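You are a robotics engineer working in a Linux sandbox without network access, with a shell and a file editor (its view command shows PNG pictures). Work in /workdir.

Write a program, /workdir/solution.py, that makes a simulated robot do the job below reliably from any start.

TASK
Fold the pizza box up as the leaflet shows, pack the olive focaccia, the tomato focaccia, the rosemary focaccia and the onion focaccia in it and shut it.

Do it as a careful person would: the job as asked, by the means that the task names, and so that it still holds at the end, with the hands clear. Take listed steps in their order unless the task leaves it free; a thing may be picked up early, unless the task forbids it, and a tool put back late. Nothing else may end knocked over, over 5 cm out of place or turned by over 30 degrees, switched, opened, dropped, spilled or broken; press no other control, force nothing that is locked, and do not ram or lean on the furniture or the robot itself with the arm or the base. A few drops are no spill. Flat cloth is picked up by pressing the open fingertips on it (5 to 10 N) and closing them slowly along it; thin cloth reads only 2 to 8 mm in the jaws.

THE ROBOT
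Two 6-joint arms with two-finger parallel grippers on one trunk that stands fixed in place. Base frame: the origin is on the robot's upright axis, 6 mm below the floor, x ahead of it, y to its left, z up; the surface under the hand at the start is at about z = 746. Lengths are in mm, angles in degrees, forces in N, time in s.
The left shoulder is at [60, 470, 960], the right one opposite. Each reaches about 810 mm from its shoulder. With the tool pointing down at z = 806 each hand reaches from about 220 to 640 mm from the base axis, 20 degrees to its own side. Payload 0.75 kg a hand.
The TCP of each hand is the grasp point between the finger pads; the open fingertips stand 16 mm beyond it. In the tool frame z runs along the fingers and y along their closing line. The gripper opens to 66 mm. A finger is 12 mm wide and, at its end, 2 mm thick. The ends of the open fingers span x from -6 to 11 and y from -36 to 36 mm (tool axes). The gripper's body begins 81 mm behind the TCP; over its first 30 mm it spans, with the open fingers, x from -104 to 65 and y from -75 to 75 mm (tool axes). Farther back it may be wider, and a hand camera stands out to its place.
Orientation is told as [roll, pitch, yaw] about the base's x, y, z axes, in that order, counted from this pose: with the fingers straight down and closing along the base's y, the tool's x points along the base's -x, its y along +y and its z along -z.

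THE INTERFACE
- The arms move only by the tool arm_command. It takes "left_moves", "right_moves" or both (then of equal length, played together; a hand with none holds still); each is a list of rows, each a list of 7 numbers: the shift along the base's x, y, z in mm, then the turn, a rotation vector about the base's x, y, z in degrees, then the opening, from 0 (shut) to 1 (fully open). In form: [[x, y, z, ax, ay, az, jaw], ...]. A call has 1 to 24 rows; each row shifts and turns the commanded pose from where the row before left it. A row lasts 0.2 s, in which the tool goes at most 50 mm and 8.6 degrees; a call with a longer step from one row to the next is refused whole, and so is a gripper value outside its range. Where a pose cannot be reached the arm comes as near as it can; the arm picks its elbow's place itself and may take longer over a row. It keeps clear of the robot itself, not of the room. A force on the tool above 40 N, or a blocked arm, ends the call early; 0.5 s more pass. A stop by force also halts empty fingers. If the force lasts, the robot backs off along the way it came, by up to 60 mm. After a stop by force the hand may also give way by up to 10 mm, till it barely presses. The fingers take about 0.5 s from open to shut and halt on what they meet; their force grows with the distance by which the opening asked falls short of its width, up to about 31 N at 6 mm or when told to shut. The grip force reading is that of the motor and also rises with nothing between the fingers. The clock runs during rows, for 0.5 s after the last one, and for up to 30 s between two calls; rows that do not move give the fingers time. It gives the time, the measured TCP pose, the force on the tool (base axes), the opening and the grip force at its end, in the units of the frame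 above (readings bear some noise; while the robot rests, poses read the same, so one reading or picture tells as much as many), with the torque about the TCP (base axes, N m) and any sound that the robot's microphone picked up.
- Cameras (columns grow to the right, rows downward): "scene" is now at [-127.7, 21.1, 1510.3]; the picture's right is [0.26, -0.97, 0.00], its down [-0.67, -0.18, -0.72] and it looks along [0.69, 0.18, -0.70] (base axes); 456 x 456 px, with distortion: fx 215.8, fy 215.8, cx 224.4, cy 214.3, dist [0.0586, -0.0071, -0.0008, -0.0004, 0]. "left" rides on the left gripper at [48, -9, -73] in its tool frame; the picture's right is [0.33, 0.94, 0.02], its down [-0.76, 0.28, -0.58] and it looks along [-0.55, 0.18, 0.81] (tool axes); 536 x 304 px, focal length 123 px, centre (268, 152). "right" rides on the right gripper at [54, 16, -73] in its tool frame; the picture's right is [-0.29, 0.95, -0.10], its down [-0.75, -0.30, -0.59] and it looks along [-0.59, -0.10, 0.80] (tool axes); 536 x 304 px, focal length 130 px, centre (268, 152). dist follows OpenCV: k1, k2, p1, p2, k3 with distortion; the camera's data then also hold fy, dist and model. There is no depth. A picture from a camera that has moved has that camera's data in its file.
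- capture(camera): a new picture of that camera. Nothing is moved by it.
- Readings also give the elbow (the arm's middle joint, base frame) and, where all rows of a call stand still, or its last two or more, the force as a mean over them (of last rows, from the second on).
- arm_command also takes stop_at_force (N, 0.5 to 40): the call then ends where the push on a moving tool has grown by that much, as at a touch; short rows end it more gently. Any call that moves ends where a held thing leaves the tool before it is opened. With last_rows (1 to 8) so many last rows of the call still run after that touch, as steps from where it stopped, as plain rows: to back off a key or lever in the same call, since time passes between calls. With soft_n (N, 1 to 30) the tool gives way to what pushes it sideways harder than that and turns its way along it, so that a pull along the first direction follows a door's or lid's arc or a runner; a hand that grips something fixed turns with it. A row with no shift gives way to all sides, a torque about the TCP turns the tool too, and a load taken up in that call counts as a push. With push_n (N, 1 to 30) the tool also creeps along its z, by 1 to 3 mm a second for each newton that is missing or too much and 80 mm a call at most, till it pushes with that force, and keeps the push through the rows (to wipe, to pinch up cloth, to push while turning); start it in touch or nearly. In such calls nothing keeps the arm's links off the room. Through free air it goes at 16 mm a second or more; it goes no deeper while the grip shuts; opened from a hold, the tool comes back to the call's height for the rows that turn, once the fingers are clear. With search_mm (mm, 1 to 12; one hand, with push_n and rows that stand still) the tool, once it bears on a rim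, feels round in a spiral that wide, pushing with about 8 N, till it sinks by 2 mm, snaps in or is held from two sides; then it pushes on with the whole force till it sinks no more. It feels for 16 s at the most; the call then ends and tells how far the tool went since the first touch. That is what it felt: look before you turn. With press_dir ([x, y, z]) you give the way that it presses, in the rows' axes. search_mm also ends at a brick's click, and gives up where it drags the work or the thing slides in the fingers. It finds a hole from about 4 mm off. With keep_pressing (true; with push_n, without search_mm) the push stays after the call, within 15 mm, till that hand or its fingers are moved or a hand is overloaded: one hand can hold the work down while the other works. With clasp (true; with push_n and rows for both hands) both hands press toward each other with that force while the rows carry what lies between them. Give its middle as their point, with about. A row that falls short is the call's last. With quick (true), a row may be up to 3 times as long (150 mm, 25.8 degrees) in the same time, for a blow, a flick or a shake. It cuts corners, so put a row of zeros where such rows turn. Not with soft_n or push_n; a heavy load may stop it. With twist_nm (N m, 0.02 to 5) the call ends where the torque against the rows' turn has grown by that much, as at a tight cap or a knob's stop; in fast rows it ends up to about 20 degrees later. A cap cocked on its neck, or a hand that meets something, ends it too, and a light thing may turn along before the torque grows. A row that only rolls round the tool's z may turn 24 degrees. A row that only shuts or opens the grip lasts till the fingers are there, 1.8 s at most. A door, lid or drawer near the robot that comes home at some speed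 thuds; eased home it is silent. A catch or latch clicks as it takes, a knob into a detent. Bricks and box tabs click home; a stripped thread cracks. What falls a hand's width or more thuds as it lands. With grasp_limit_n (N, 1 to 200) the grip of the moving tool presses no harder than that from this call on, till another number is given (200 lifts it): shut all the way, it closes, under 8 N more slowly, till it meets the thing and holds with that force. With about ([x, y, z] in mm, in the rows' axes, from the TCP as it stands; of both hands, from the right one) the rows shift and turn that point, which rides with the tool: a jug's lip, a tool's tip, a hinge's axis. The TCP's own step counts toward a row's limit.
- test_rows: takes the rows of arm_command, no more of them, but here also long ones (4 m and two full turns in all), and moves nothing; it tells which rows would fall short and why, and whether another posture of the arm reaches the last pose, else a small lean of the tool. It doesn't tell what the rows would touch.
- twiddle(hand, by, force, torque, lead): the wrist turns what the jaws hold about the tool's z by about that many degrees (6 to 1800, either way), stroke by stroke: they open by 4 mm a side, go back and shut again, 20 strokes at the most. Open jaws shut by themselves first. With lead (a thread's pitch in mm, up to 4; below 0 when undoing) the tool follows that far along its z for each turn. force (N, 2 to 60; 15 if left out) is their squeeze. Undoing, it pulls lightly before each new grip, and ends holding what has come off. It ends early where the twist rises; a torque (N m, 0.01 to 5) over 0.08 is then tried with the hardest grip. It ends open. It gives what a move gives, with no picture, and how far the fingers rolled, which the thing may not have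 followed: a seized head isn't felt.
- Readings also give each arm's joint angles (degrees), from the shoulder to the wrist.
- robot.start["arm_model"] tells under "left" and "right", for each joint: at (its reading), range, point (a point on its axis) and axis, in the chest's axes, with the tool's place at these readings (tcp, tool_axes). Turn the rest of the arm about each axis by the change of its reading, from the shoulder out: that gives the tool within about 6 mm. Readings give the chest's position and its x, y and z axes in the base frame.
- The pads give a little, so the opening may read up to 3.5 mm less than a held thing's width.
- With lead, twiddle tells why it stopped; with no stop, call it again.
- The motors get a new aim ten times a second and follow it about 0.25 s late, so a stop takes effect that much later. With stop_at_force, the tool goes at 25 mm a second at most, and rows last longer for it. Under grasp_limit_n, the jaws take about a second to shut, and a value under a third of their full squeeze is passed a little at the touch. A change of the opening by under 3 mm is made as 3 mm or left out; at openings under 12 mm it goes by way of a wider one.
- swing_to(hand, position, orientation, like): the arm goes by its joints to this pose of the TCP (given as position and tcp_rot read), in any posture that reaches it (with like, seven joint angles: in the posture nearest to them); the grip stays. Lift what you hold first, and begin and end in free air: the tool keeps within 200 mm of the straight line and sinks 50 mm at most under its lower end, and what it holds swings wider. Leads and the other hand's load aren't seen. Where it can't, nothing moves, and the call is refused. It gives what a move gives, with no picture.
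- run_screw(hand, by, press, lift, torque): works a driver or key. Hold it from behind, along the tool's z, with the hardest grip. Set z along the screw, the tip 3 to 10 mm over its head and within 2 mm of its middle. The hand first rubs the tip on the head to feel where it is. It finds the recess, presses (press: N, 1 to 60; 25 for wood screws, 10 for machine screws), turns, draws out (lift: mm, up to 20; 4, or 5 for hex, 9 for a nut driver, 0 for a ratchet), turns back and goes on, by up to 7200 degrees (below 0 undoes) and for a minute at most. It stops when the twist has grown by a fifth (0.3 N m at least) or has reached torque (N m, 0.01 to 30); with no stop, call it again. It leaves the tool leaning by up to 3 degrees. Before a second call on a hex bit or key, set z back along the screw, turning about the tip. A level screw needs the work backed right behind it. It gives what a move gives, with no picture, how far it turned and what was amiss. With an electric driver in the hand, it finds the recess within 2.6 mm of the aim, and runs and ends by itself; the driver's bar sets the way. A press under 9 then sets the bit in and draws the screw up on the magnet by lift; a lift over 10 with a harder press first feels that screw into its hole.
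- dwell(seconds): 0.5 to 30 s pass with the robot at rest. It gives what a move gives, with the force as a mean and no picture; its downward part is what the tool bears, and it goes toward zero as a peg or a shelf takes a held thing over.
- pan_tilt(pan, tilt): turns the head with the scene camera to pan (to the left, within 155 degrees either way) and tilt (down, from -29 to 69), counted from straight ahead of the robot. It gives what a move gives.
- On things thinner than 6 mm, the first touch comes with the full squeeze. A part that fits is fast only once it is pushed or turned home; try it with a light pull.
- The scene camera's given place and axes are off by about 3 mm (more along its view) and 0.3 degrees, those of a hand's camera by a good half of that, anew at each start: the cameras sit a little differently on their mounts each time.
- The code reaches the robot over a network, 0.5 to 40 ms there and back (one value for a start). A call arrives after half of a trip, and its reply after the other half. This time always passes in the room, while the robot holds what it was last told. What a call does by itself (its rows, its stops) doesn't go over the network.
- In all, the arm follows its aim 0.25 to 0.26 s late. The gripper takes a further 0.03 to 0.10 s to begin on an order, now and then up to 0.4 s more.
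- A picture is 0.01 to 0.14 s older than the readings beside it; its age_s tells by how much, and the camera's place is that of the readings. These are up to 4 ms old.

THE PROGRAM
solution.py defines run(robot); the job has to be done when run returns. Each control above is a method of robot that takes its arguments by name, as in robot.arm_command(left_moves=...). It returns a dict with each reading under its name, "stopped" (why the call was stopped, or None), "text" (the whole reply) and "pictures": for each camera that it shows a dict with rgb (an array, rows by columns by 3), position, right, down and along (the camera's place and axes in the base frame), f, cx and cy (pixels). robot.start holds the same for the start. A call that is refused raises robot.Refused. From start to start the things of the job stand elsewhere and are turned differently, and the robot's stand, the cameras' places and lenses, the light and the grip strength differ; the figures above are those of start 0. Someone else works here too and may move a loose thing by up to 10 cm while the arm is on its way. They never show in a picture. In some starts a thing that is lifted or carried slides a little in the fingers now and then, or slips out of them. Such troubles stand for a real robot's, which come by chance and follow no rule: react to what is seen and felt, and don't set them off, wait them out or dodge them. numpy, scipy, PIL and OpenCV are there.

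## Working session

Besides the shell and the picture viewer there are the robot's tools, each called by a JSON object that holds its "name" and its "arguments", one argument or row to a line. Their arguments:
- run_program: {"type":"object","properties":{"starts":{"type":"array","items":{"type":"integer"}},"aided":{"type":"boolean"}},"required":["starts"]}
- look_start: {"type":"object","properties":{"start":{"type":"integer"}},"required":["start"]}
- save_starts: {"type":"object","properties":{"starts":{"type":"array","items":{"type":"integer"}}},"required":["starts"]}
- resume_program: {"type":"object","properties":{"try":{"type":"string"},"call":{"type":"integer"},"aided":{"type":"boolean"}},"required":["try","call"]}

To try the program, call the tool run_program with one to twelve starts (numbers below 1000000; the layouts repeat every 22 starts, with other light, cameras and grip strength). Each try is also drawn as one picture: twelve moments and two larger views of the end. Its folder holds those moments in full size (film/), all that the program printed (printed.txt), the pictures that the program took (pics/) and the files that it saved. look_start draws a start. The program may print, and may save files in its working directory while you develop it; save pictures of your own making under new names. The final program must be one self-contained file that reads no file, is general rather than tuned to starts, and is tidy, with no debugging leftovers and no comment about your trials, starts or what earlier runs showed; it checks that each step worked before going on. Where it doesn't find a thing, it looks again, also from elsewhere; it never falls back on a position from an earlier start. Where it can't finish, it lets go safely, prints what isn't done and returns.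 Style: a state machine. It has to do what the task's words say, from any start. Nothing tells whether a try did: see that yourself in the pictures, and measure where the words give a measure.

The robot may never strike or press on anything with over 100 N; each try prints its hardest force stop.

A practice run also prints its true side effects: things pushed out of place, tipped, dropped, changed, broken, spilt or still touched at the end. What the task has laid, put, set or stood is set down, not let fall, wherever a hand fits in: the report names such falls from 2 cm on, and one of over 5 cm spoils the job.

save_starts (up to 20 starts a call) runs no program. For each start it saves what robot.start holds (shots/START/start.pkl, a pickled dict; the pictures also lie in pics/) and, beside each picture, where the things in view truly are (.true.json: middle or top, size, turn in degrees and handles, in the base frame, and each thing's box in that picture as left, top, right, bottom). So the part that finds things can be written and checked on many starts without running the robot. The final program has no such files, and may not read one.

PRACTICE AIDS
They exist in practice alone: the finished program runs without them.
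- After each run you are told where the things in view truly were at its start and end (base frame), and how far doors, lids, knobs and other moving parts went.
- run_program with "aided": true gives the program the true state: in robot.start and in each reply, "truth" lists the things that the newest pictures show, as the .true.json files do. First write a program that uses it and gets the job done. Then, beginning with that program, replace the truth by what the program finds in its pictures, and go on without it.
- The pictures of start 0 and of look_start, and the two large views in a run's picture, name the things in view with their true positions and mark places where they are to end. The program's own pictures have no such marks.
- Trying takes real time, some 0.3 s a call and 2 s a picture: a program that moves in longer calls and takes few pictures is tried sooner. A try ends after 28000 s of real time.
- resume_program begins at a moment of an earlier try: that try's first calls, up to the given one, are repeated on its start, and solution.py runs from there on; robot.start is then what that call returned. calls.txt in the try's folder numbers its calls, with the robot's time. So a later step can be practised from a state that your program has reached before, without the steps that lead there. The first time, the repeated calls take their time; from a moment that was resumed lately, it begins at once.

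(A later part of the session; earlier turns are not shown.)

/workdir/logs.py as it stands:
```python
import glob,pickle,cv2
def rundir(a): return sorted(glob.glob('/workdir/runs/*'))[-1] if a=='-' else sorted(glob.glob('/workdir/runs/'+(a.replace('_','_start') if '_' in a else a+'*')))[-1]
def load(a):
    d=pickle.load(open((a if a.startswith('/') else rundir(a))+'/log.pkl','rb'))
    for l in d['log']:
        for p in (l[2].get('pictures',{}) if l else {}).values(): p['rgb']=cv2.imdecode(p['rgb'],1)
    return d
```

```bash
cd /workdir && ls && wc -l src/*.py && cat mk.sh res.py
```

```text
__pycache__
a.txt
b.txt
cal0.py
cal1.py
cal2.py
cal3.py
cam.py
det.py
fit0.py
geo_truth.py
handview.py
kin0.py
lg.py
lib0.py
logs.py
mk.sh
mont.py
off.py
old
pics
plan0.py
res.py
runs
seq.py
shots
show.sh
solution.py
src
src_065
src_066
src_069
start0
stiff.py
summ.py
summ2.py
t.py
topview.py
trk.py
trk2.py
trk3.py
true_poses.pkl
tv.py
  102 src/a_head.py
  106 src/b_kin.py
  204 src/c_arms.py
  112 src/d_box.py
  159 src/e_sight.py
   91 src/f_room.py
  148 src/g_strokes.py
   95 src/h_plan.py
  141 src/i_worker.py
  436 src/j_skills.py
  101 src/x_dev.py
 1695 total
#!/bin/bash
cd /workdir; cat src/[a-x]_*.py - > solution.py; python3 -m py_compile solution.py
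"""res.py RUN N: appends the saved state at call N of a run to solution.py"""
import logs,sys,pickle,base64
m=pickle.load(open(logs.rundir(sys.argv[1])+'/log.pkl','rb'))['marks'];n=int(sys.argv[2])
if n not in m: sys.exit(f'marks: {list(m)}')
open('/workdir/solution.py','a').write(f'\nRESUME=({n},{base64.b85encode(m[n])!r})\n')
```

```bash
cd /workdir && cat src/a_head.py src/c_arms.py src/d_box.py
```

```text
"""Folds a pizza box from its flat blank, packs four focaccias in it and shuts it."""
import collections
import functools
import itertools
import re

import cv2
import numpy as np
from scipy.interpolate import interp1d
from scipy.ndimage import distance_transform_edt, map_coordinates
from scipy.spatial.distance import cdist
from scipy.spatial.transform import Rotation


class Trouble(Exception):
    """A step could not be carried out."""


# ---------------------------------------------------------------- geometry

EX, EY, EZ = np.eye(3)
ZERO = np.zeros(3)


def sind(a):
    return np.sin(np.radians(a))


def cosd(a):
    return np.cos(np.radians(a))


def acosd(c):
    return np.degrees(np.arccos(np.clip(c, -1, 1)))


def atan2d(y, x):
    return np.degrees(np.arctan2(y, x))


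def wrap(a, period=360.0):
    return (a + period / 2) % period - period / 2


def excess(a):
    return np.maximum(a, 0)


def unit(v):
    v = np.asarray(v, float)
    return v / (np.linalg.norm(v, axis=-1, keepdims=True) + 1e-12)


def axis_turn(axis, angle):
    R = np.zeros(np.shape(angle) + (3, 3))
    i, j = (axis + 1) % 3, (axis + 2) % 3
    R[..., axis, axis] = 1
    R[..., i, i] = R[..., j, j] = cosd(angle)
    R[..., j, i] = sind(angle)
    R[..., i, j] = -R[..., j, i]
    return R


rx, ry, rz = (functools.partial(axis_turn, axis) for axis in range(3))


def turn(vector):
    """Rotation matrix of a rotation vector in degrees."""
    return cv2.Rodrigues(np.radians(np.asarray(vector, float)))[0]


def turn_vector(R):
    return Rotation.from_matrix(R).as_rotvec(degrees=True)


def frame(R=np.eye(3), p=(0, 0, 0)):
    T = np.zeros(np.broadcast_shapes(np.shape(R)[:-2], np.shape(p)[:-1]) + (4, 4))
    T[..., :3, :3], T[..., :3, 3], T[..., 3, 3] = R, p, 1
    return T


def inverse(T):
    return frame(T[:3, :3].T, -T[:3, :3].T @ T[:3, 3])


def apply(T, points):
    """Takes a point or an array of points along with a motion, or a list of points with each of many motions."""
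    shift = T[..., :3, 3] if np.ndim(points) == 1 else T[..., None, :3, 3]
    return np.asarray(points, float) @ np.swapaxes(T[..., :3, :3], -1, -2) + shift


def about(R, point):
    """The rigid motion that turns by R about a point."""
    return frame(R, np.asarray(point, float) - R @ point)


def blend(A, B, s, point=(0, 0, 0)):
    """The pose a share s of the way from A to B; the given tool point goes straight."""
    R = turn(s * turn_vector(B[:3, :3] @ A[:3, :3].T)) @ A[:3, :3]
    return frame(R, (1 - s) * apply(A, point) + s * apply(B, point) - R @ point)


# ---------------------------------------------------------------- moving the arms

JOINT_FRICTION = np.array([0.34, 0.72, 0.52, 0.15, 0.15, 0.3])
JOINT_STIFFNESS = np.array([1.25, 4.8, 3.7, 1.2, 2.0, 0.4])


class Arm:
    """What is known of one arm: readings, their errors and the pose last commanded."""

    def __init__(self, hand, reply):
        self.hand = hand
        self.zero = np.zeros(6)
        self.shift = np.zeros(3)
        self.jaw = 1.0
        self.push = np.zeros(3)
        self.read(reply)
        self.anchor()

    def read(self, reply):
        h = self.hand
        R = Rotation.from_euler("xyz", reply[h + "_tcp_rot"], degrees=True).as_matrix() @ DOWN
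        self.reading = frame(R, reply[h + "_position"])
        self.q = np.delete(reply[h + "_joint angles"], 2)
        exact = joints_for(h, self.reading)
        if np.abs(exact - self.q).max() < 2:
            self.q = exact
        self.force = np.array(reply.get(h + "_mean force", reply[h + "_force"]), float)
        self.width = reply[h + "_grip_width"]

    def anchor(self):
        """Takes the present reading as the commanded pose."""
        self.command = self.reading
        self.aim = self.ordered = self.q_before = self.q.copy()
        self.sense = np.zeros(6)
        self.bias = np.zeros(6)
        self.goal = self.pose

    @property
    def pose(self):
        """Best estimate of where the tool truly is."""
        return frame(p=self.shift) @ forward(self.hand, self.q + self.zero)

    def tip(self, point=TIP):
        return apply(self.pose, point)

    def balls(self):
        """Balls that cover the whole arm."""
        balls = hull(self.hand, self.pose, self.width / OPENING)
        return np.vstack([balls, np.linspace(balls[-6] + [0, 0, 0, 14], [*shoulder(self.hand), 50], 7)])

    def levers(self, q):
        """How the fingertips move with each joint, in metres a radian."""
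        here = apply(forward(self.hand, q), TIP)
        return np.array([apply(forward(self.hand, q + d), TIP) - here for d in 0.0573 * np.eye(6)])

    def strain(self, q):
        """How far each soft joint must be led to bear the arm and exert self.push."""
        level = sind(q[1] + q[2])
        sag = np.array([0, -0.9 * sind(q[1] + 11) - 0.6 * level, -0.55 * level, 0, 0, 0])
        return sag + (self.levers(q) @ self.push / JOINT_STIFFNESS if self.push.any() else 0.0)

    def stiffness(self):
        """Newtons at the fingertips for each millimetre that they are held off their command."""
        levers = self.levers(self.q)
        return np.linalg.inv(17.45 * levers.T @ (levers / JOINT_STIFFNESS[:, None]))

    def row_to(self, goal, jaw, push):
        """The row that takes the tool to a true pose, leading each joint by its friction."""
        q, self.push = joints_for(self.hand, frame(p=-self.shift) @ goal) - self.zero, push
        self.sense = np.clip(self.sense + (q - self.aim) / 0.12, -1, 1)
        self.ordered = q + self.bias + JOINT_FRICTION * self.sense + self.strain(q)
        command = forward(self.hand, self.ordered)
        shift = command[:3, 3] - self.command[:3, 3]
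        spin = turn_vector(command[:3, :3] @ self.command[:3, :3].T)
        share = min(1.0, 49 / (np.linalg.norm(shift) + 1e-9), 8.5 / (np.linalg.norm(spin) + 1e-9))
        self.command = frame(turn(share * spin) @ self.command[:3, :3], self.command[:3, 3] + share * shift)
        self.aim, self.goal, self.jaw = q, goal, jaw
        return [float(v) for v in (*(share * shift), *(share * spin), np.clip(jaw, 0, 1))]

    def learn(self):
        """In free air, splits each joint's lag behind its command into friction and sag."""
        lag = self.ordered - self.q - self.strain(self.q)
        sliding = self.sense * (self.q - self.q_before) > 0.12
        held = np.clip(self.bias, lag - JOINT_FRICTION, lag + JOINT_FRICTION)
        self.bias += 0.6 * (np.where(sliding, lag - JOINT_FRICTION * np.sign(self.sense), held) - self.bias)
        self.sense = np.clip((lag - self.bias) / JOINT_FRICTION, -1, 1)
        self.aim = self.q.copy()


class Arms:
    """Moves both arms along paths of true poses."""

    def __init__(self, robot):
        self.robot = robot
        self.arm = {h: Arm(h, robot.start) for h in SIDE}
        self.sounds = []

    def __getitem__(self, hand):
        return self.arm[hand]

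    def balls(self):
        return np.vstack([arm.balls() for arm in self.arm.values()])

    def take(self, reply):
        for arm in self.arm.values():
            arm.read(reply)
        self.sounds += [str(v) for k, v in reply.items() if "sound" in k or "heard" in k]
        return reply

    def chain(self, hand, marks, speed=30.0):
        """Cuts a path through marks of (pose, jaw, push) into rows; speed is in mm a row."""
        arm = self.arm[hand]
        rows = [(arm.goal, arm.jaw, arm.push)]
        for pose, jaw, push in marks:
            last, last_jaw, last_push = rows[-1]
            far = np.linalg.norm(pose[:3, 3] - last[:3, 3]) / speed
            spin = np.linalg.norm(turn_vector(pose[:3, :3] @ last[:3, :3].T)) / min(6.5, 1.5 + speed / 2)
            n = int(np.ceil(max(1, far, spin, 3 * abs(jaw - last_jaw), np.linalg.norm(push - last_push) / 3)))
            rows += [(blend(last, pose, s, TIP), last_jaw + s * (jaw - last_jaw), last_push + s * (push - last_push))
                     for s in np.arange(1, n + 1) / n]
        return rows[1:]

    def steps(self, hand, poses, jaw=None, push=None, speed=30.0):
        arm = self.arm[hand]
        jaw = arm.jaw if jaw is None else jaw
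        push = arm.push if push is None else np.asarray(push, float)
        return self.chain(hand, [(pose, jaw, push) for pose in poses or [arm.goal]], speed)

    def play(self, plans, **options):
        """Plays the steps of one or both hands together."""
        count = max(len(p) for p in plans.values())
        plans = {h: p + p[-1:] * (count - len(p)) for h, p in plans.items()}
        for h, plan in plans.items():
            self.arm[h].q_before = self.arm[h].q
            if joint_margin(h, np.array([step[0] for step in plan])).min() < -15:
                raise Trouble(f"a path of the {h} hand is out of reach")
        done = 0
        while done < count:
            rows = {h + "_moves": [self.arm[h].row_to(*s) for s in p[done:done + 24]] for h, p in plans.items()}
            reply = self.take(self.robot.arm_command(**rows, **options))
            why = reply["stopped"] or "".join(f"{k}: {v}" for k, v in reply.items() if "out of reach" in k)
            slip = re.search(r"row (\d+).*left the tool", why)
            if why:
                for h in plans:
                    self.arm[h].anchor()
                if not slip:
                    raise Trouble(why)
            done = min(done + int(slip[1]), count - 1) if slip else done + 24

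    def move(self, hand, *poses, jaw=None, push=None, speed=30.0, **options):
        self.play({hand: self.steps(hand, poses, jaw, push, speed)}, **options)

    def follow(self, hand, legs, speed=5.0, most=10.0):
        """Follows legs of (pose, jaw, expected load), pushing harder where the tool falls behind."""
        arm, extra = self.arm[hand], np.zeros(3)
        for leg in legs:
            self.play({hand: self.chain(hand, [(pose, jaw, load + extra) for pose, jaw, load in leg], speed)})
            extra += 0.6 * arm.stiffness() @ (apply(arm.goal, TIP) - arm.tip())
            extra *= min(1.0, most / (np.linalg.norm(extra) + 1e-9))
            yield extra

    def bear(self, hand, force, idle):
        """With the fingertips stuck on something, trims the push until the reading matches."""
        arm = self.arm[hand]
        for _ in range(2):
            missing = force + arm.force - idle
            if np.linalg.norm(missing) < 3.5:
                break
            self.move(hand, push=arm.push + 0.8 * missing)

    def settle(self, hand, within=1.5, tries=2):
        """In free air, corrects the command until the tool rests at its goal."""
        arm = self.arm[hand]
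        for _ in range(tries):
            if np.linalg.norm(arm.tip() - apply(arm.goal, TIP)) < within:
                break
            arm.learn()
            self.move(hand, arm.goal)

    def reach(self, hand, *poses, **how):
        """Moves through free air and settles at the last pose."""
        plan = self.steps(hand, poses, **how)
        before = plan[-2][0] if len(plan) > 1 else self.arm[hand].goal
        end, *rest = plan[-1]
        self.play({hand: plan[:-1] + [(blend(before, end, s), *rest) for s in (0.6, 0.88, 1.0)]})
        self.settle(hand)

    def swing(self, hand, pose):
        """Goes to a pose given outright, after which the commanded pose is known exactly."""
        angles = Rotation.from_matrix(pose[:3, :3] @ DOWN).as_euler("xyz", degrees=True)
        q = joints_for(hand, pose)
        self.take(self.robot.swing_to(hand=hand, position=pose[:3, 3].tolist(), orientation=angles.tolist(),
                                      like=np.insert(q, 2, 0).tolist()))
        arm = self.arm[hand]
        arm.anchor()
        arm.command, arm.ordered = pose, q

    def nudge(self, hand, offset, **how):
        self.move(hand, frame(p=offset) @ self.arm[hand].goal, **how)

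    def wait(self, seconds):
        self.take(self.robot.dwell(seconds=seconds))


# ---------------------------------------------------------------- the box

CARD = 3.0
ENDS = {"far": 1, "near": -1}


def symmetric(half):
    return half + [(-x, y) for x, y in half[::-1]]


def cutting_plan():
    """Each panel of the flat blank: its parent, a point on its crease, its way out from there, its outline."""
    plan = {
        "base": (None, (0, 0), (0, 1), symmetric([(101.5, -81.5), (101.5, 81.5)])),
        "front": ("base", (0, -81.5), (0, -1), symmetric([(100.5, -129.6), (100.5, -81.5)])),
        "top": ("front", (0, -129.6), (0, -1), symmetric([(99.5, -136.4), (99.5, -129.6)])),
        "inner": ("top", (0, -136.4), (0, -1),
                  symmetric([(36, -181.7), (39, -184.8), (73, -184.8), (76, -181.7), (98, -181.7), (99, -136.4)])),
        "back": ("base", (0, 81.5), (0, 1), symmetric([(100.5, 81.5), (100.5, 129.7)])),
        "lid": ("back", (0, 129.7), (0, 1), symmetric([(97, 129.7), (97, 282.5)])),
        "flap": ("lid", (0, 282.5), (0, 1), symmetric([(95, 282.5), (79.3, 322.5)])),
    }
    for end, s in ENDS.items():
        for name, parent, crease, out, outline in (
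                ("side", "base", (101.5, 0), (1, 0), [(101.5, -78), (149.8, -78), (149.8, 78), (101.5, 78)]),
                ("front ear", end + " side", (125, -78.1), (0, -1),
                 [(103, -137), (138.5, -137), (148.3, -118), (148.3, -78.1), (103, -78.1)]),
                ("back ear", end + " side", (125, 78.1), (0, 1),
                 [(103.5, 78.1), (147, 78.1), (147, 114), (136.5, 132.2), (103.5, 132.2)]),
                ("wing", "lid", (97, 206), (1, 0),
                 [(97, 135.5), (104.5, 135.5), (127, 161), (135.5, 179), (135.5, 262.5), (97, 276)])):
            plan[f"{end} {name}"] = (parent, (s * crease[0], crease[1]), (s * out[0], out[1]),
                                     [(s * x, y) for x, y in outline[::s]])
    return {name: Panel(parent, np.array([*crease, 0.0]), np.array([*out, 0.0]), np.c_[outline, np.zeros(len(outline))])
            for name, (parent, crease, out, outline) in plan.items()}


Panel = collections.namedtuple("Panel", "parent crease out outline")
PANELS = cutting_plan()


def rim_points():
    """Points along the panels' outlines: their panel numbers, places in the flat blank and ways out."""
    found = []
    for number, panel in enumerate(PANELS.values()):
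        corners = panel.outline
        winding = np.sign(np.cross(corners, np.roll(corners, -1, 0))[:, 2].sum())
        for a, b in zip(corners, np.roll(corners, -1, 0)):
            length = np.linalg.norm(b - a)
            found += [(number, a + along * unit(b - a), winding * np.cross(unit(b - a), EZ))
                      for along in np.linspace(3.5, length - 3.5, int(length / 6))]
    return map(np.array, zip(*found))


def panel_chart():
    chart = np.full((700, 700), -1, np.int16)
    for number, panel in enumerate(PANELS.values()):
        cv2.fillPoly(chart, [np.int32(np.rint(panel.outline[:, :2] + 350))], number)
    return chart


RIM_PANEL, RIM, RIM_OUT = rim_points()
PANEL_CHART = panel_chart()


def panel_at(points):
    """Numbers of the panels at points of the flat blank, -1 off it."""
    column, row = np.clip(np.rint(points[:, :2] + 350), 0, 699).astype(int).T
    return PANEL_CHART[row, column]


def carry(places, panels, points):
    """Takes points of the flat blank along with their panels."""
    return np.einsum("nij,nj->ni", places[panels, :3, :3], points) + places[panels, :3, 3]


@functools.lru_cache(4096)
def hinge(name, angle):
    panel = PANELS[name]
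    return about(turn(angle * np.cross(panel.out, EZ)), panel.crease)


class Box:
    """Where the box is and how far each crease is folded. Its y points to the lid."""

    def __init__(self, pose, angle=None):
        self.pose = pose
        self.angle = dict(dict.fromkeys(PANELS, 0.0), **(angle or {}))

    def folded(self, angles):
        return Box(self.pose, dict(self.angle, **angles))

    def places(self):
        """For each panel, the motion that takes it from the flat blank to where it is."""
        places = {None: self.pose}
        for name, panel in PANELS.items():
            places[name] = places[panel.parent] @ hinge(name, float(self.angle[name]))
        del places[None]
        return places

    def place(self, name):
        return self.places()[name]

    def way(self, vector):
        return self.pose[:3, :3] @ np.asarray(vector, float)

    def balls(self):
        """Balls along the rims of the panels."""
        points = carry(np.array(list(self.places().values())), RIM_PANEL[::2], RIM[::2])
        return np.c_[points, np.full(len(points), CARD / 2)]
```

```bash
cd /workdir && cat src/g_strokes.py src/j_skills.py
```

```text
# ---------------------------------------------------------------- where the hands go to work the card
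# A stroke maps the progress of a fold to the tool's pose, its opening and the load that it has to exert.

CREASE_MOMENT = 1.72
SIDE_HEIGHT = 48.3
GRIP_LEANS = (12, 18, 24, 6)
SLOTS = ((37, 39), (-37, 39), (37, -32), (-37, -32))


def legs(stroke, stops):
    """Cuts a stroke at the stops into legs for Arms.follow."""
    return [[stroke(t) for t in ((a + b) / 2, b)] for a, b in zip(stops, stops[1:])]


def prying_tool(name):
    """The left tool's attitude with one pad facing the edge of a side, and that pad."""
    out = PANELS[name].out
    R = attitude(90, 8, atan2d(-out[1], -out[0]))
    return R, pad(np.sign(R[:, 1] @ out))


def prying_pose(box, name, place):
    return box.pose @ tip_at(place, *prying_tool(name))


def side_stroke(box, name, crease, angle):
    """A pad pushes a side over."""
    out = PANELS[name].out
    ray, across = out * cosd(angle) + EZ * sind(angle), EZ * cosd(angle) - out * sind(angle)
    if angle < 82:
        height = np.clip(SIDE_HEIGHT * sind(angle) - 14, 2, 34)
        place = SIDE_HEIGHT * ray - (SIDE_HEIGHT * sind(angle) - height) * (EZ + 0.14 * out)
        load = 6 * across - np.clip((65 - angle) / 6, 0, 6) * ray
    else:
        place, load = 35 * ray, 7.5 * across
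    return prying_pose(box, name, crease + place - CARD / 2 * across + 25 * EY), 1.0, box.way(load)


def ear_pose(box, name, R, angle, off=0.0):
    """The shut fingers, in attitude R, lie against the outer face of an ear."""
    panel, T = PANELS[name], box.folded({name: angle}).place(name)
    flank = FINGERS @ R.T
    flank = flank[flank[:, 2] < 24] @ T[:3, :3]
    radius = np.clip(42 - np.average(flank @ panel.out, weights=np.exp(flank @ (EZ - 0.2 * panel.out) / 2)), 30, 56)
    place = panel.crease + radius * panel.out - 4 * np.sign(panel.crease[0]) * EX - (CARD / 2 + flank[:, 2].max() + off) * EZ
    return tip_at(apply(T, place), R)


def side_grip(box, end, along, pitch):
    """A standing side is between the fingers."""
    return box.pose @ tip_at([104 * end, along, 24], rx(pitch) @ attitude(90, 6, 90 + 90 * end))


def tipping_stroke(box, end, angle):
    """A grip on a side swings the base up about the front crease."""
    swing = about(rx(angle), PANELS["front"].crease)
    pose = tip_at(apply(swing, [104 * end, 55, 24]), rx(0.45 * angle - 15) @ attitude(90, 6, 90 + 90 * end))
    return box.pose @ pose, 0.0, box.way(min(4, angle / 4) * swing[:3, 2])


def hooking_stroke(box, slope, front=16.0, width=15.0):
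    """The inner fingertip holds the front wall down just short of its top crease; the outer pad bends the rest up to a slope."""
    place = apply(box.folded({"front": front}).place("front"), PANELS["top"].crease + [0, 10, CARD / 2])
    jaw = width / OPENING
    return tip_at(place, box.pose[:3, :3] @ rx(90 - slope) @ ry(-8) @ DOWN, pad(1, jaw)), jaw, np.interp(width, [35, 55], [-8, 0]) * EZ


def rolling_stroke(box, lean, front, slope=0.0):
    """The outer finger raises the front wall; the inner one rolls the inner wall over to a slope."""
    front += np.interp(slope, [170, 200], [0, 5])
    ray, across = EZ * sind(front) - EY * cosd(front), EY * sind(front) + EZ * cosd(front)
    tilt, width, load = 48.0, OPENING, 4 * across
    outer = (PANELS["front"].crease - 10 * EX + np.interp(slope, [180, 235], [38, 24]) * ray
             - (CARD / 2 + 14 * max(0, sind(90 - tilt - front))) * across)
    if slope:
        rolled = Box(np.eye(4), {"front": front, "top": min(88, slope - front - 8), "inner": max(8, slope - front - 88)})
        span = apply(rolled.place("inner"), [-10, -170, -CARD / 2]) - outer
        tilt, width = max(0, atan2d(span[2], span[1])), np.linalg.norm(span)
        load = np.interp(slope, [150, 185], [4, 0]) * EY - np.interp(slope, [150, 195], [0, 12]) * EZ
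    jaw = width / OPENING
    return box.pose @ tip_at(outer, rx(tilt) @ ry(-lean) @ DOWN, pad(-1, jaw)), jaw, box.way(load)


def front_grip(box, lean, width=10.0, rock=0.0):
    """The rolled front wall is between the fingers."""
    return box.pose @ tip_at([-10, -83 + width / 2, 15], rx(rock) @ ry(-lean) @ DOWN)


def raising_pose(box, slope):
    """The lower finger is behind the end of the lid, which rises to a slope in one with the back wall."""
    place = apply(about(rx(slope), PANELS["back"].crease), [0, 298, -CARD / 2 - 24 * max(0, sind(45 - slope))])
    return box.pose @ tip_at(place, rx(np.clip(slope, 45, 75) - 90) @ DOWN, pad(1))


def rim_pose(box, name, twist, out, up, point=TIP):
    """The tool is twisted about the crease of a wing or the flap, with one of its points out and up from there."""
    panel = PANELS[name]
    place = panel.crease + abs(panel.out[0]) * 34 * EY + out * panel.out + up * EZ
    R = turn(twist * np.cross(panel.out, EZ)) @ rz(min(4, -15 * panel.out[0])) @ rx(-90) @ DOWN
    return box.place("lid") @ tip_at(place, R, point)


def twisting_pose(box, name, angle):
    """A grip holds a wing or the flap at an angle; for the flap the lid dips to spare the wrist."""
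    radius, dip = (10, box.angle["back"] - 16) if name == "flap" else (25, 0)
    lowered = box.folded({"back": box.angle["back"] - dip * np.interp(angle, [70, 124], [0, 1])})
    return rim_pose(lowered, name, angle, radius * cosd(angle), radius * sind(angle))


def flattening_pose(box, name, twist, inward, jaw=1.0, below=3.0):
    """One finger is under the lid and the other outside a standing wing."""
    return rim_pose(box, name, -twist, -inward, -below - 5 * sind(twist), pad(1, jaw))


def closing_stroke(box, slope):
    """The front finger leads the lid shut while the other backs the box."""
    T = box.folded({"back": min(slope, 90), "lid": max(0, slope - 90)}).place("lid")
    lean = np.interp(slope, [40, 90, 136, 162, 180], [62, 47, 45, 28, 20])
    along = np.interp(slope, [40, 95, 136], [132, 85, (OPENING * cosd(lean) - 1) / -cosd(max(slope, 136))])
    place = apply(T, [-25, 129.7 + along, -CARD / 2 - np.interp(slope, [40, 70, 150], [8, 2, 1])])
    return tip_at(place, box.pose[:3, :3] @ rx(-lean) @ DOWN, pad(-1)), 1.0, np.interp(slope, [40, 125], [0, 5]) * T[:3, 2]


def fence_pose(box, x, y, z, lean=42):
    """The right hand leans in from the front, under the closing lid."""
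    return box.pose @ tip_at([x, y, z], attitude(-90, lean, 90))


def piece_grip(piece, pitch, roll=0.0):
    """The fingers are on the long sides of a focaccia, their tips swung by pitch toward its x and by roll toward its y."""
    depth = PIECE[2] / 2 - 3.5 - 5 * abs(sind(pitch)) - 25 * abs(sind(roll))
    return piece @ tip_at([depth * sind(pitch), 0, -depth], rx(roll) @ ry(-pitch) @ DOWN)


def slot_pose(box, slot):
    return box.pose @ frame(rz(90), [*slot, (CARD + PIECE[2]) / 2])


def slot_pitches(slot):
    """How far the fingers can lean in a slot without touching the front wall."""
    return (0, 5, 10, 15) + (21, 27) * (slot[1] > 0)


def viewing_pose(target, R, distance):
    """The hand's camera sees the target from a distance, clear of the fingers."""
    return tip_at(target, R, np.array([48 + 0.1 * distance, 0, distance - 73]))


# ---------------------------------------------------------------- working the card

class Folder(Worker):
    """Holds, shifts, folds, packs and shuts the box."""

    def land(self, hand, pose, jaw, clear=60.0):
        """Comes down on a surface expected at pose; returns the force reading from before the touch."""
        arms, arm = self.arms, self.arms[hand]
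        self.travel(hand, raised(pose, clear), jaw)
        self.busy.add(hand)
        arms.reach(hand, raised(pose, 16), speed=18)
        idle, lag = arm.force, arm.tip()[2] - apply(arm.goal, TIP)[2]
        for drop in (19, 5, 5, 5):
            arms.nudge(hand, -drop * EZ, speed=4)
            if arm.tip()[2] - apply(arm.goal, TIP)[2] - max(lag, 0) > 3:
                note('landed', hand, dz=arm.tip()[2] - apply(pose, TIP)[2])
                return idle
        raise Trouble(f"the {hand} hand found nothing under it")

    def pressing_pose(self, hand, spots, avoid, places=()):
        """The easiest way to put the shut fingertips on one of the spots of the box and to stay there as it goes to places."""
        spots = np.array([[*spot, CARD / 2] for spot in spots])
        walls = self.box.balls()
        walls = walls[walls[:, 2] > self.box.pose[2, 3] + 12]
        options = []
        for rank, spot in enumerate(spots):
            R, costs = attitudes(hand, apply(self.box.pose, spot))
            poses = np.array([tip_at(apply(place, spot), R) for place in (self.box.pose, *places)])
            costs += self.crowding(hand, poses, 0, avoid).max(0) + 2 * excess(14 - gap(hull(hand, poses[0], 0), walls)) + 3 * rank
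            options.append((costs.min(), poses[0, costs.argmin()]))
        return min(options, key=lambda option: option[0])[1]

    def propping_pose(self, side, avoid):
        """The easiest way to press the left fingertips on the base so that their flank keeps a side from tipping in."""
        out = PANELS[side].out
        R, costs = attitudes("left", apply(self.box.pose, 85 * out))
        flanks = apply(frame(self.box.pose[:3, :3].T @ R), FINGERS)
        overhang = np.where(flanks[..., 2] < SIDE_HEIGHT - 2, flanks @ out, 0).max(1)
        poses = tip_at(apply(self.box.pose, (107 - overhang[:, None]) * out + 32 * EY + CARD / 2 * EZ), R)
        return poses[(costs + self.crowding("left", poses, 0, avoid) + 4 * excess(abs(overhang - 30) - 13)).argmin()]

    def hold(self, hand, pose, force):
        """Presses the box on the table."""
        arms, idle = self.arms, self.land(hand, pose, 0, 70)
        arms.move(hand, raised(arms[hand].pose, -1), push=-force * EZ)
        arms.bear(hand, -force * EZ, idle)
        note('held', hand)

    def let_go(self, *hands, up=70.0):
        arms = self.arms
        arms.play({h: arms.steps(h, [raised(arms[h].pose, height) for height in (2, up)], push=ZERO, speed=12) for h in hands})
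        self.busy -= set(hands)

    def shifting_path(self, target):
        """Places of the box on its way to a target, round the things in between."""
        shares = np.linspace(0, 1, 9)
        straight = np.array([blend(self.box.pose, target, s) for s in shares])
        bows = np.array(list(itertools.product((0, -25, -50, -80, 25), (0, 25, 50, -25), [0])))
        paths = frame(p=bows[:, None] * np.sin(np.pi * shares)[:, None]) @ straight
        rims = apply(paths, apply(inverse(self.box.pose), self.box.balls()[:, :3]))
        cramp = excess(15 - self.room.gap(np.insert(rims, 3, 0, -1))) + excess(BODY_FRONT + 10 - rims[..., 0].min(-1))
        return paths[(cramp.sum(1) + np.linalg.norm(bows, axis=1) / 8).argmin(), 1:]

    def drag(self, target):
        """Slides the flat blank over the table with a fingertip of each hand on it."""
        arms = self.arms
        spots = {"right": [(0, -110), (-50, -110), (-50, -160)], "left": [(0, 190), (0, 240), (-50, 200), (50, 240)]}
        for hand in spots:
            avoid = self.other_arm(hand)[:None if self.busy else 0]
            self.land(hand, self.pressing_pose(hand, spots[hand], avoid, [target]), 0, 70)
            arms.move(hand, raised(arms[hand].pose, -5), push=-4 * EZ)
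        path = self.shifting_path(target)
        for _ in range(2):
            tracks = {h: apply(path @ inverse(self.box.pose) @ arms[h].goal, TIP) for h in SIDE}
            far = max(np.linalg.norm(np.diff([arms[h].tip(), *track], axis=0), axis=1).sum() for h, track in tracks.items())
            shares, knots = np.linspace(0, 1, int(far / 9) + 3)[1:], np.linspace(0, 1, len(path) + 1)
            arms.play({h: [(tip_at(place, arms[h].goal[:3, :3]), 0.0, arms[h].push) for place in
                           interp1d(knots, [apply(arms[h].goal, TIP), *track], axis=0)(shares)] for h, track in tracks.items()})
            if len(path) > 1:
                self.box = Box(target, self.box.angle)
                self.look(aside=False)
                path = target[None]
        self.box = Box(target, self.box.angle)
        self.let_go(*SIDE)

    def hold_front(self):
        """Takes the finished front wall between the right fingers."""
        if "right" not in self.busy:
            grip = self.easiest("right", [front_grip(self.box, lean) for lean in GRIP_LEANS], lambda pose: [pose])
            self.travel("right", drawn_back(grip, 55), 0.6)
            self.busy.add("right")
            self.arms.reach("right", grip, speed=15)
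            self.arms.move("right", jaw=0)
            if not 5 < self.arms["right"].width < 14:
                raise Trouble("the front wall is not between the fingers")
            self.arms.move("right", push=-8 * EZ)

    def release_front(self):
        if "right" in self.busy:
            self.arms.move("right", self.arms["right"].pose, jaw=0.5, push=ZERO)
            self.let_go("right")

    def slide(self, target):
        """Slides the box over the table by a standing side."""
        arms, box, path = self.arms, self.box, self.shifting_path(target)
        options = []
        for hand, (name, end), along, pitch, flip in itertools.product(SIDE, ENDS.items(), (-35, 0, 35), (0, 15, 30), (0, 180)):
            if box.angle[f"{name} side"] > 60:
                grip = side_grip(box, end, along, -SIDE[hand] * pitch) @ frame(rz(flip))
                cost = awkwardness(self.room, hand, np.array([grip, target @ inverse(box.pose) @ grip])).max()
                options.append((cost + pitch / 15 + abs(along) / 30 + abs(joints_for(hand, grip)[5]) / 60, hand, grip))
        _, hand, grip = min(options, key=lambda option: option[0])
        self.travel(hand, raised(grip, 50), 0.7)
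        self.busy.add(hand)
        arms.reach(hand, grip, speed=15)
        arms.move(hand, jaw=0)
        note('side grip', hand, cost=_)
        arms.reach(hand, *path @ inverse(box.pose) @ arms[hand].pose, speed=12)
        self.box = Box(target, box.angle)
        arms.move(hand, jaw=0.6)
        self.let_go(hand)

    def shift(self, target):
        """Moves the box by whatever gives the best hold."""
        if "right" in self.busy:
            self.arms.reach("right", *self.shifting_path(target) @ inverse(self.box.pose) @ self.arms["right"].pose, push=ZERO, speed=10)
            self.arms.move("right", push=-8 * EZ)
            self.box = Box(target, self.box.angle)
        elif self.box.angle["far side"] > 60:
            self.slide(target)
        else:
            self.drag(target)

    def pry(self, name, top=50):
        """Presses a pad against the edge of a flat side and takes it up by friction, so that it stays off the table.

        Returns the crease as it was felt, and the angle reached."""
        arms, box, arm, holder = self.arms, self.box, self.arms["left"], self.arms["right"]
        out, crease, length = PANELS[name].out, PANELS[name].crease + 5 * EY, SIDE_HEIGHT
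        lifting = 156 * CREASE_MOMENT / length
        squeeze, held = 3 * lifting, holder.push
< truncated lines 292-298 >
...out))})

        self.land("left", prying_pose(box, name, crease + (length + 10) * out - CARD / 2 * EZ), 1)
        crease[2] = felt()[2]
        go(crease + (length - 2) * out - EZ, -3 * out - EZ, 2)
        crease[:2] = (felt() - length * out)[:2]
        note('edge', 'left', crease=crease)
        anchor = holder.tip()
        go(crease + length * out - EZ, -squeeze * out)
        lead, radius, reached = 1.5, length, 0.0
        for angle in np.array([0.15, 0.4, 0.7, 1]) * top:
            ray, across = out * cosd(angle) + EZ * sind(angle), EZ * cosd(angle) - out * sind(angle)
            go(crease + radius * ray + lead * across, lifting * min(1, angle / 16) * across - squeeze * ray, length / 16)
            off = felt() - crease
            note(f'pry {angle:.0f} {off@ray-length:.0f},{off@across:.0f}', 'left')
            if np.hypot(off @ out, off[2]) < length - 14 or box.way(ray) @ arm.force < 0.3 * squeeze:
                break
            reached = atan2d(off[2], off @ out)
            lead, radius = np.clip(lead - 0.6 * off @ across, -3, 8), min(radius, off @ ray + 3)
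        go(crease + (length + 12) * out + (off[2] + 8) * EZ, ZERO, 7)
        return crease + CARD / 2 * EZ + (holder.tip() - anchor) @ box.way(out) * out, reached

    def fold_side(self, name, over=152):
        arms, box, out = self.arms, self.box, PANELS[name].out
        work = sweep("left", [side_stroke(box, name, PANELS[name].crease, a)[0] for a in (46, 90, over)])
        self.hold("right", self.pressing_pose("right", [(-45 * out[0], -30), (-25 * out[0], -45), (0, -60)], work), 27)
        crease, start = PANELS[name].crease + 5 * EY, box.angle[name] - 3
        if start < 12:
            crease, reached = self.pry(name)
            note(f'reached {reached:.0f}', 'right')
            if reached < 28:
                raise Trouble(f"the finger slipped off the {name}")
            start = 0.6 * reached - 8
        stroke = functools.partial(side_stroke, box, name, crease)
        outside = frame(p=box.way(12 * out)) @ stroke(start)[0]
        if "left" not in self.busy:
            self.travel("left", raised(outside, 60), 1)
            self.busy.add("left")
        arms.move("left", outside, speed=8)
        angles = [start] + [a for a in (50, 70, 90, 112, 134, over, over) if a > start]
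        for _ in arms.follow("left", [[stroke(t) for t in (a, (a + b) / 2, b)] for a, b in zip(angles, angles[1:])]):
            note(_, 'left')
        arms.wait(3)
        back = [stroke(t)[0] for t in (over, 120, 100, 82, 66)]
        arms.move("left", *back, raised(back[-1], 25), push=ZERO, speed=7)
        self.let_go(*SIDE)

    def ear_stroke(self, hand, name):
        """Maps the angle of an ear to the easiest pose of the hand that pushes it."""
        avoid = self.other_arm(hand)[:None if OTHER[hand] in self.busy else 0]
        options, costs = attitudes(hand, apply(self.box.pose, PANELS[name].crease))
        poses = np.array([[ear_pose(self.box, name, R, *at) for at in ((0, 14), (90, 0), (155, 0))] for R in options])
        return functools.partial(ear_pose, self.box, name, options[(costs + self.crowding(hand, poses, 0, avoid).max(1)).argmin()])

    def fold_ear(self, hand, name, over):
        arms, pose_at, start = self.arms, self.ear_stroke(hand, name), self.box.angle[name]
        self.travel(hand, raised(pose_at(start, 14), 45), 0)
        self.busy.add(hand)
        arms.reach(hand, pose_at(start, 14), speed=15)
        arms.move(hand, *map(pose_at, np.linspace(start, over, 12)), speed=7)
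        arms.settle(hand, tries=1)
        arms.wait(3)
        note('ear', hand, peek=1)
        arms.move(hand, *map(pose_at, np.linspace(over, 75, 6)), raised(pose_at(75), 45), speed=10)
        self.busy.remove(hand)

    def fold_front_ear(self, name):
        work = sweep("right", map(self.ear_stroke("right", name), (0, 60, 155)))
        self.hold("left", self.propping_pose(PANELS[name].parent, work), 19)
        self.fold_ear("right", name, 156)
        self.let_go("left")

    def fold_back_ear(self, name):
        self.hold_front()
        self.fold_ear("left", name, 168)

    def crease_front(self, _, top=72):
        arms = self.arms
        stroke = self.easiest("left", [functools.partial(tipping_stroke, self.box, end) for end in (1, -1)], lambda s: [s(0)[0], s(top)[0]])
        self.hold("right", self.pressing_pose("right", [(0, -99)], sweep("left", [stroke(0)[0], stroke(top)[0]])), 19)
        self.travel("left", raised(stroke(0)[0], 50), 1)
        self.busy.add("left")
        arms.reach("left", stroke(0)[0], speed=15)
        arms.move("left", jaw=0, grasp_limit_n=18)
        note('grip', 'left')
        for _ in arms.follow("left", legs(stroke, np.linspace(0, top, 4)), 8, 4):
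            note(_, 'left')
        arms.wait(2)
        note('top', 'right', peek=1)
        arms.move("right", arms["right"].pose, push=-6 * EZ)
        arms.move("left", *[stroke(a)[0] for a in np.linspace(top, 0.6 * top - 6, 4)], push=ZERO, speed=10)
        self.let_go("right", up=30)
        arms.nudge("right", self.box.way([0, -60, 110]))
        arms.move("left", *[stroke(a)[0] for a in np.linspace(0.6 * top - 6, 0, 4)], speed=10)
        arms.move("left", jaw=1, grasp_limit_n=200)
        self.let_go("left")

    def hook_inner(self, _, start=86, top=140):
        arms, stroke, front = self.arms, functools.partial(hooking_stroke, self.box), self.box.angle["front"]
        touching = stroke(start, front - 6, OPENING)
        self.travel("left", raised(touching[0], 65), 1)
        self.busy.add("left")
        arms.reach("left", raised(touching[0], 20), speed=15)
        note('astride', 'left', peek=1)
        arms.play({"left": arms.chain("left", [touching, stroke(start, front - 10, 35), stroke(start)], 3)})
        note('pinched', 'left', peek=1)
        for _ in arms.follow("left", legs(stroke, np.linspace(start, top, 3)), 8, 4):
            note(_, 'left')
        arms.wait(3)
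        note('hook', 'left', peek=1)
        arms.move("left", stroke(112, 20)[0], stroke(start, 24)[0], push=ZERO, speed=10)
        arms.move("left", jaw=0.6)
        self.let_go("left")

    def roll_inner(self, _, upright=82):
        arms, box, start = self.arms, self.box, self.box.angle["front"]

        def before(lean):
            return frame(p=box.way([0, -18, 2])) @ rolling_stroke(box, lean, start)[0]

        lean = self.easiest("right", GRIP_LEANS, lambda lean: [before(lean), front_grip(box, lean, 22)])
        stroke = functools.partial(rolling_stroke, box, lean)
        work = sweep("right", [stroke(upright, slope)[0] for slope in (0, 235)])
        self.hold("left", self.pressing_pose("left", [(0, 35), (-30, 40), (0, 50)], work), 18)
        self.travel("right", drawn_back(before(lean), 60), 1)
        self.busy.add("right")
        arms.reach("right", before(lean), speed=15)
        for _ in arms.follow("right", legs(stroke, np.linspace(start, upright, 4)), most=6):
            note(_, 'right', peek=1)
        for _ in arms.follow("right", legs(functools.partial(stroke, upright), [140, 150, 168, 186, 210, 235]), most=6):
            note(_, 'right', peek=1)
        arms.move("right", front_grip(box, lean, 22), jaw=0, push=3 * EZ, speed=3)
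        note('shut', 'right', peek=1)
        for rock in (6, -6) * 3:
            arms.move("right", front_grip(box, lean, arms["right"].width, rock))
            note('rock', 'right', peek=1)
            if arms["right"].width < 10.5:
                break
        arms.move("right", front_grip(box, lean), push=-4 * EZ)
        self.let_go("left")
        self.release_front()

    def raise_back(self, _):
        self.hold_front()
        arms, grip, pose_at = self.arms, self.arms["right"].goal, functools.partial(raising_pose, self.box)
        nod = about(turn(self.box.way(13 * EX)), apply(self.box.pose, PANELS["front"].crease))
        self.travel("left", frame(p=self.box.way(45 * EY)) @ drawn_back(pose_at(8), 45), 1)
        self.busy.add("left")
        arms.move("right", nod @ grip, push=-3 * EZ, speed=3)
        note('nod', 'right', peek=1)
        arms.reach("left", pose_at(8), speed=15)
        arms.move("right", grip, push=-8 * EZ, speed=3)
        arms.move("left", *map(pose_at, np.linspace(8, 103, 12)), speed=18)
        arms.wait(2)
        note('up', 'left', peek=1)
        arms.move("left", *map(pose_at, np.linspace(103, 40, 8)), drawn_back(pose_at(40), 50), speed=18)
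        self.busy.remove("left")

    def twist_rim(self, name, over=124):
        """Grips a wing or the flap and turns it over."""
        arms, start, grip = self.arms, self.box.angle[name], functools.partial(twisting_pose, self.box, name)
        self.travel("left", drawn_back(grip(start), 70), 1)
        arms.reach("left", grip(start), speed=20)
        arms.move("left", jaw=0)
        note('pinch', 'left')
        arms.move("left", *map(grip, np.linspace(start, over, 9)), speed=10)
        arms.wait(3)
        note('twisted', 'left', peek=1)
        arms.move("left", *map(grip, np.linspace(over, 72, 4)), speed=10)
        arms.move("left", jaw=0.3)
        arms.move("left", drawn_back(grip(72), 70))

    def flatten_wing(self, name):
        """Squeezes a standing wing flat against the lid, so that it springs back only to upright."""
        arms, jaws = self.arms, functools.partial(flattening_pose, self.box, name)
        astride = jaws(30, 14, below=7)
        self.travel("left", drawn_back(astride, 90), 1)
        arms.reach("left", astride, jaws(41, 30), speed=15)
        arms.move("left", jaws(41, 63), speed=6)
        marks = [(jaws(twist, inward, jaw), jaw, ZERO) for twist, inward, jaw in ((30, 59, 0.55), (10, 47, 0.1), (6, 46, 0))]
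        arms.play({"left": arms.chain("left", marks, 4)})
        arms.wait(3)
        note('flat', 'left', peek=1)
        arms.move("left", jaws(20, 40), jaw=1, speed=8)
        arms.move("left", astride, drawn_back(astride, 90), speed=20)

    def fold_wing(self, name):
        self.hold_front()
        if self.box.angle[name] < 55:
            self.twist_rim(name)
            self.box = self.box.folded({name: 69})
        self.flatten_wing(name)

    def fold_flap(self, _):
        self.hold_front()
        self.twist_rim("flap")

    def grips(self, piece, slot):
        """The easiest grip on a focaccia, and the pose that then sets it in its slot."""
        picks = [(piece_grip(piece @ frame(rz(end)), pitch, roll), pitch, abs(roll) / 1.5 + abs(pitch) / 10)
                 for end in (0, 180) for pitch in range(-15, 26, 5) for roll in (0, 6, -6, 12, -12)]
        poses, pitches, costs = map(np.array, zip(*picks))
        leans = np.array(slot_pitches(slot))
        drops = np.array([piece_grip(slot_pose(self.box, slot), lean) for lean in leans])
        total = (costs + unease("right", poses))[:, None] + unease("right", drops) + (pitches[:, None] - leans) ** 2 / 25
        pick, drop = np.unravel_index(total.argmin(), total.shape)
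        note('grips', pitch=pitches[pick], lean=leans[drop], cost=total.min())
        return poses[pick], raised(drops[drop], 15 * abs(sind(pitches[pick] - leans[drop])))

    def pack_piece(self, piece, slot):
        arms, arm = self.arms, self.arms["right"]
        for _ in range(3):
            self.travel("right", raised(self.grips(piece, slot)[0], 85), 1)
            aimed = piece[:3, 3]
            seen = [pose for _, pose in find_pieces(self.shoot("right"), aimed, 130) if np.linalg.norm(pose[:3, 3] - aimed) < 25]
            if not seen:
                raise Trouble("a focaccia is no longer where it was")
            piece = seen[0]
            note('piece', piece=piece)
            if np.linalg.norm(piece[:3, 3] - aimed) < 10:
                break
        grip, drop = self.grips(piece, slot)
        self.travel("right", raised(grip, 50), 0.92)
        self.busy.add("right")
        arms.reach("right", raised(grip, 26), speed=12)
        arms.reach("right", grip, speed=8)
        arms.move("right", jaw=0, grasp_limit_n=3.5)
        arms.wait(0.7)
        width = arm.width
        note('GRASP', 'right')
        if not 32 < width < 52:
            raise Trouble("the fingers did not close on a focaccia")
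        arms.move("right", raised(grip, 70), speed=12)
        self.travel("right", raised(drop, 70), below=12)
        if arm.width < width - 6:
            raise Trouble("a focaccia slipped out of the fingers")
        arms.reach("right", raised(drop, 26), speed=12)
        arms.reach("right", drop, speed=6)
        note('SET', 'right')
        arms.move("right", jaw=(width + 9) / OPENING)
        arms.move("right", drawn_back(drop, 25), raised(drawn_back(drop, 25), 50), speed=10, grasp_limit_n=200)
        self.busy.remove("right")

    def pack(self, _):
        self.release_front()
        for slot in SLOTS:
            self.pack_piece(self.pieces_near(self.room.board_centre())[0], slot)
            self.pieces_near(apply(self.box.pose, [0, 0, 12]), 200, 200)
            note('PACKED', food=1)

    def shut_lid(self, _):
        self.release_front()
        arms, box, start = self.arms, self.box, self.box.angle["back"] + self.box.angle["lid"] - 5
        fence, stroke = functools.partial(fence_pose, box), functools.partial(closing_stroke, box)

        def lead(slopes, speed):
            for _ in arms.follow("left", legs(stroke, slopes), speed, 4):
                note(_, 'left', peek=1)
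                if np.linalg.norm(arms["left"].force) > 22:
                    raise Trouble("the lid is caught on its way")

        self.travel("right", fence(-101.5, -43, 85, 52), 0.4)
        self.busy.add("right")
        arms.reach("right", fence(-101.5, -43, 46, 52), speed=12)
        arms.move("right", fence(-101.5, -43, 43, 52))
        arms.move("right", jaw=0)
        arms.move("right", push=-12 * EZ)
        self.travel("left", drawn_back(stroke(start)[0], 55), 1)
        self.busy.add("left")
        arms.reach("left", stroke(start)[0], speed=15)
        lead([start, 60, 90, 110, 124, 136], 10)
        arms.move("right", jaw=0.3, push=ZERO)
        arms.move("right", fence(-101.5, -80, 62, 52), fence(-90, -108, 62, 52), fence(-20, -105, 40), fence(-20, -93, 36), jaw=1, speed=15)
        lead([136, 148, 162], 5)
        arms.reach("right", fence(-20, -108, 44), fence(-20, -108, 74), fence(-20, -98, 73), speed=8)
        tuck = [[(fence(-20, y, z), 1.0, box.way(load * EY))] for y, z, load in ((-84, 68, 3), (-70, 62, 6), (-70, 62, 6))]
        for _ in arms.follow("right", tuck, 3, 6):
            note(_, 'right', peek=1)
        lead([162, 170], 4)
        arms.move("right", fence(-20, -100, 62), fence(-20, -100, 40), fence(-20, -92, 36), push=ZERO, speed=10)
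        lead([170, 176, 181], 4)
        arms.move("left", push=box.way([0, -3, -16]))
        note('pressed', 'left', peek=1)
        arms.wait(5)
        self.let_go("left", up=110)
        arms.move("right", fence(-20, -105, 40))
        self.let_go("right")
```

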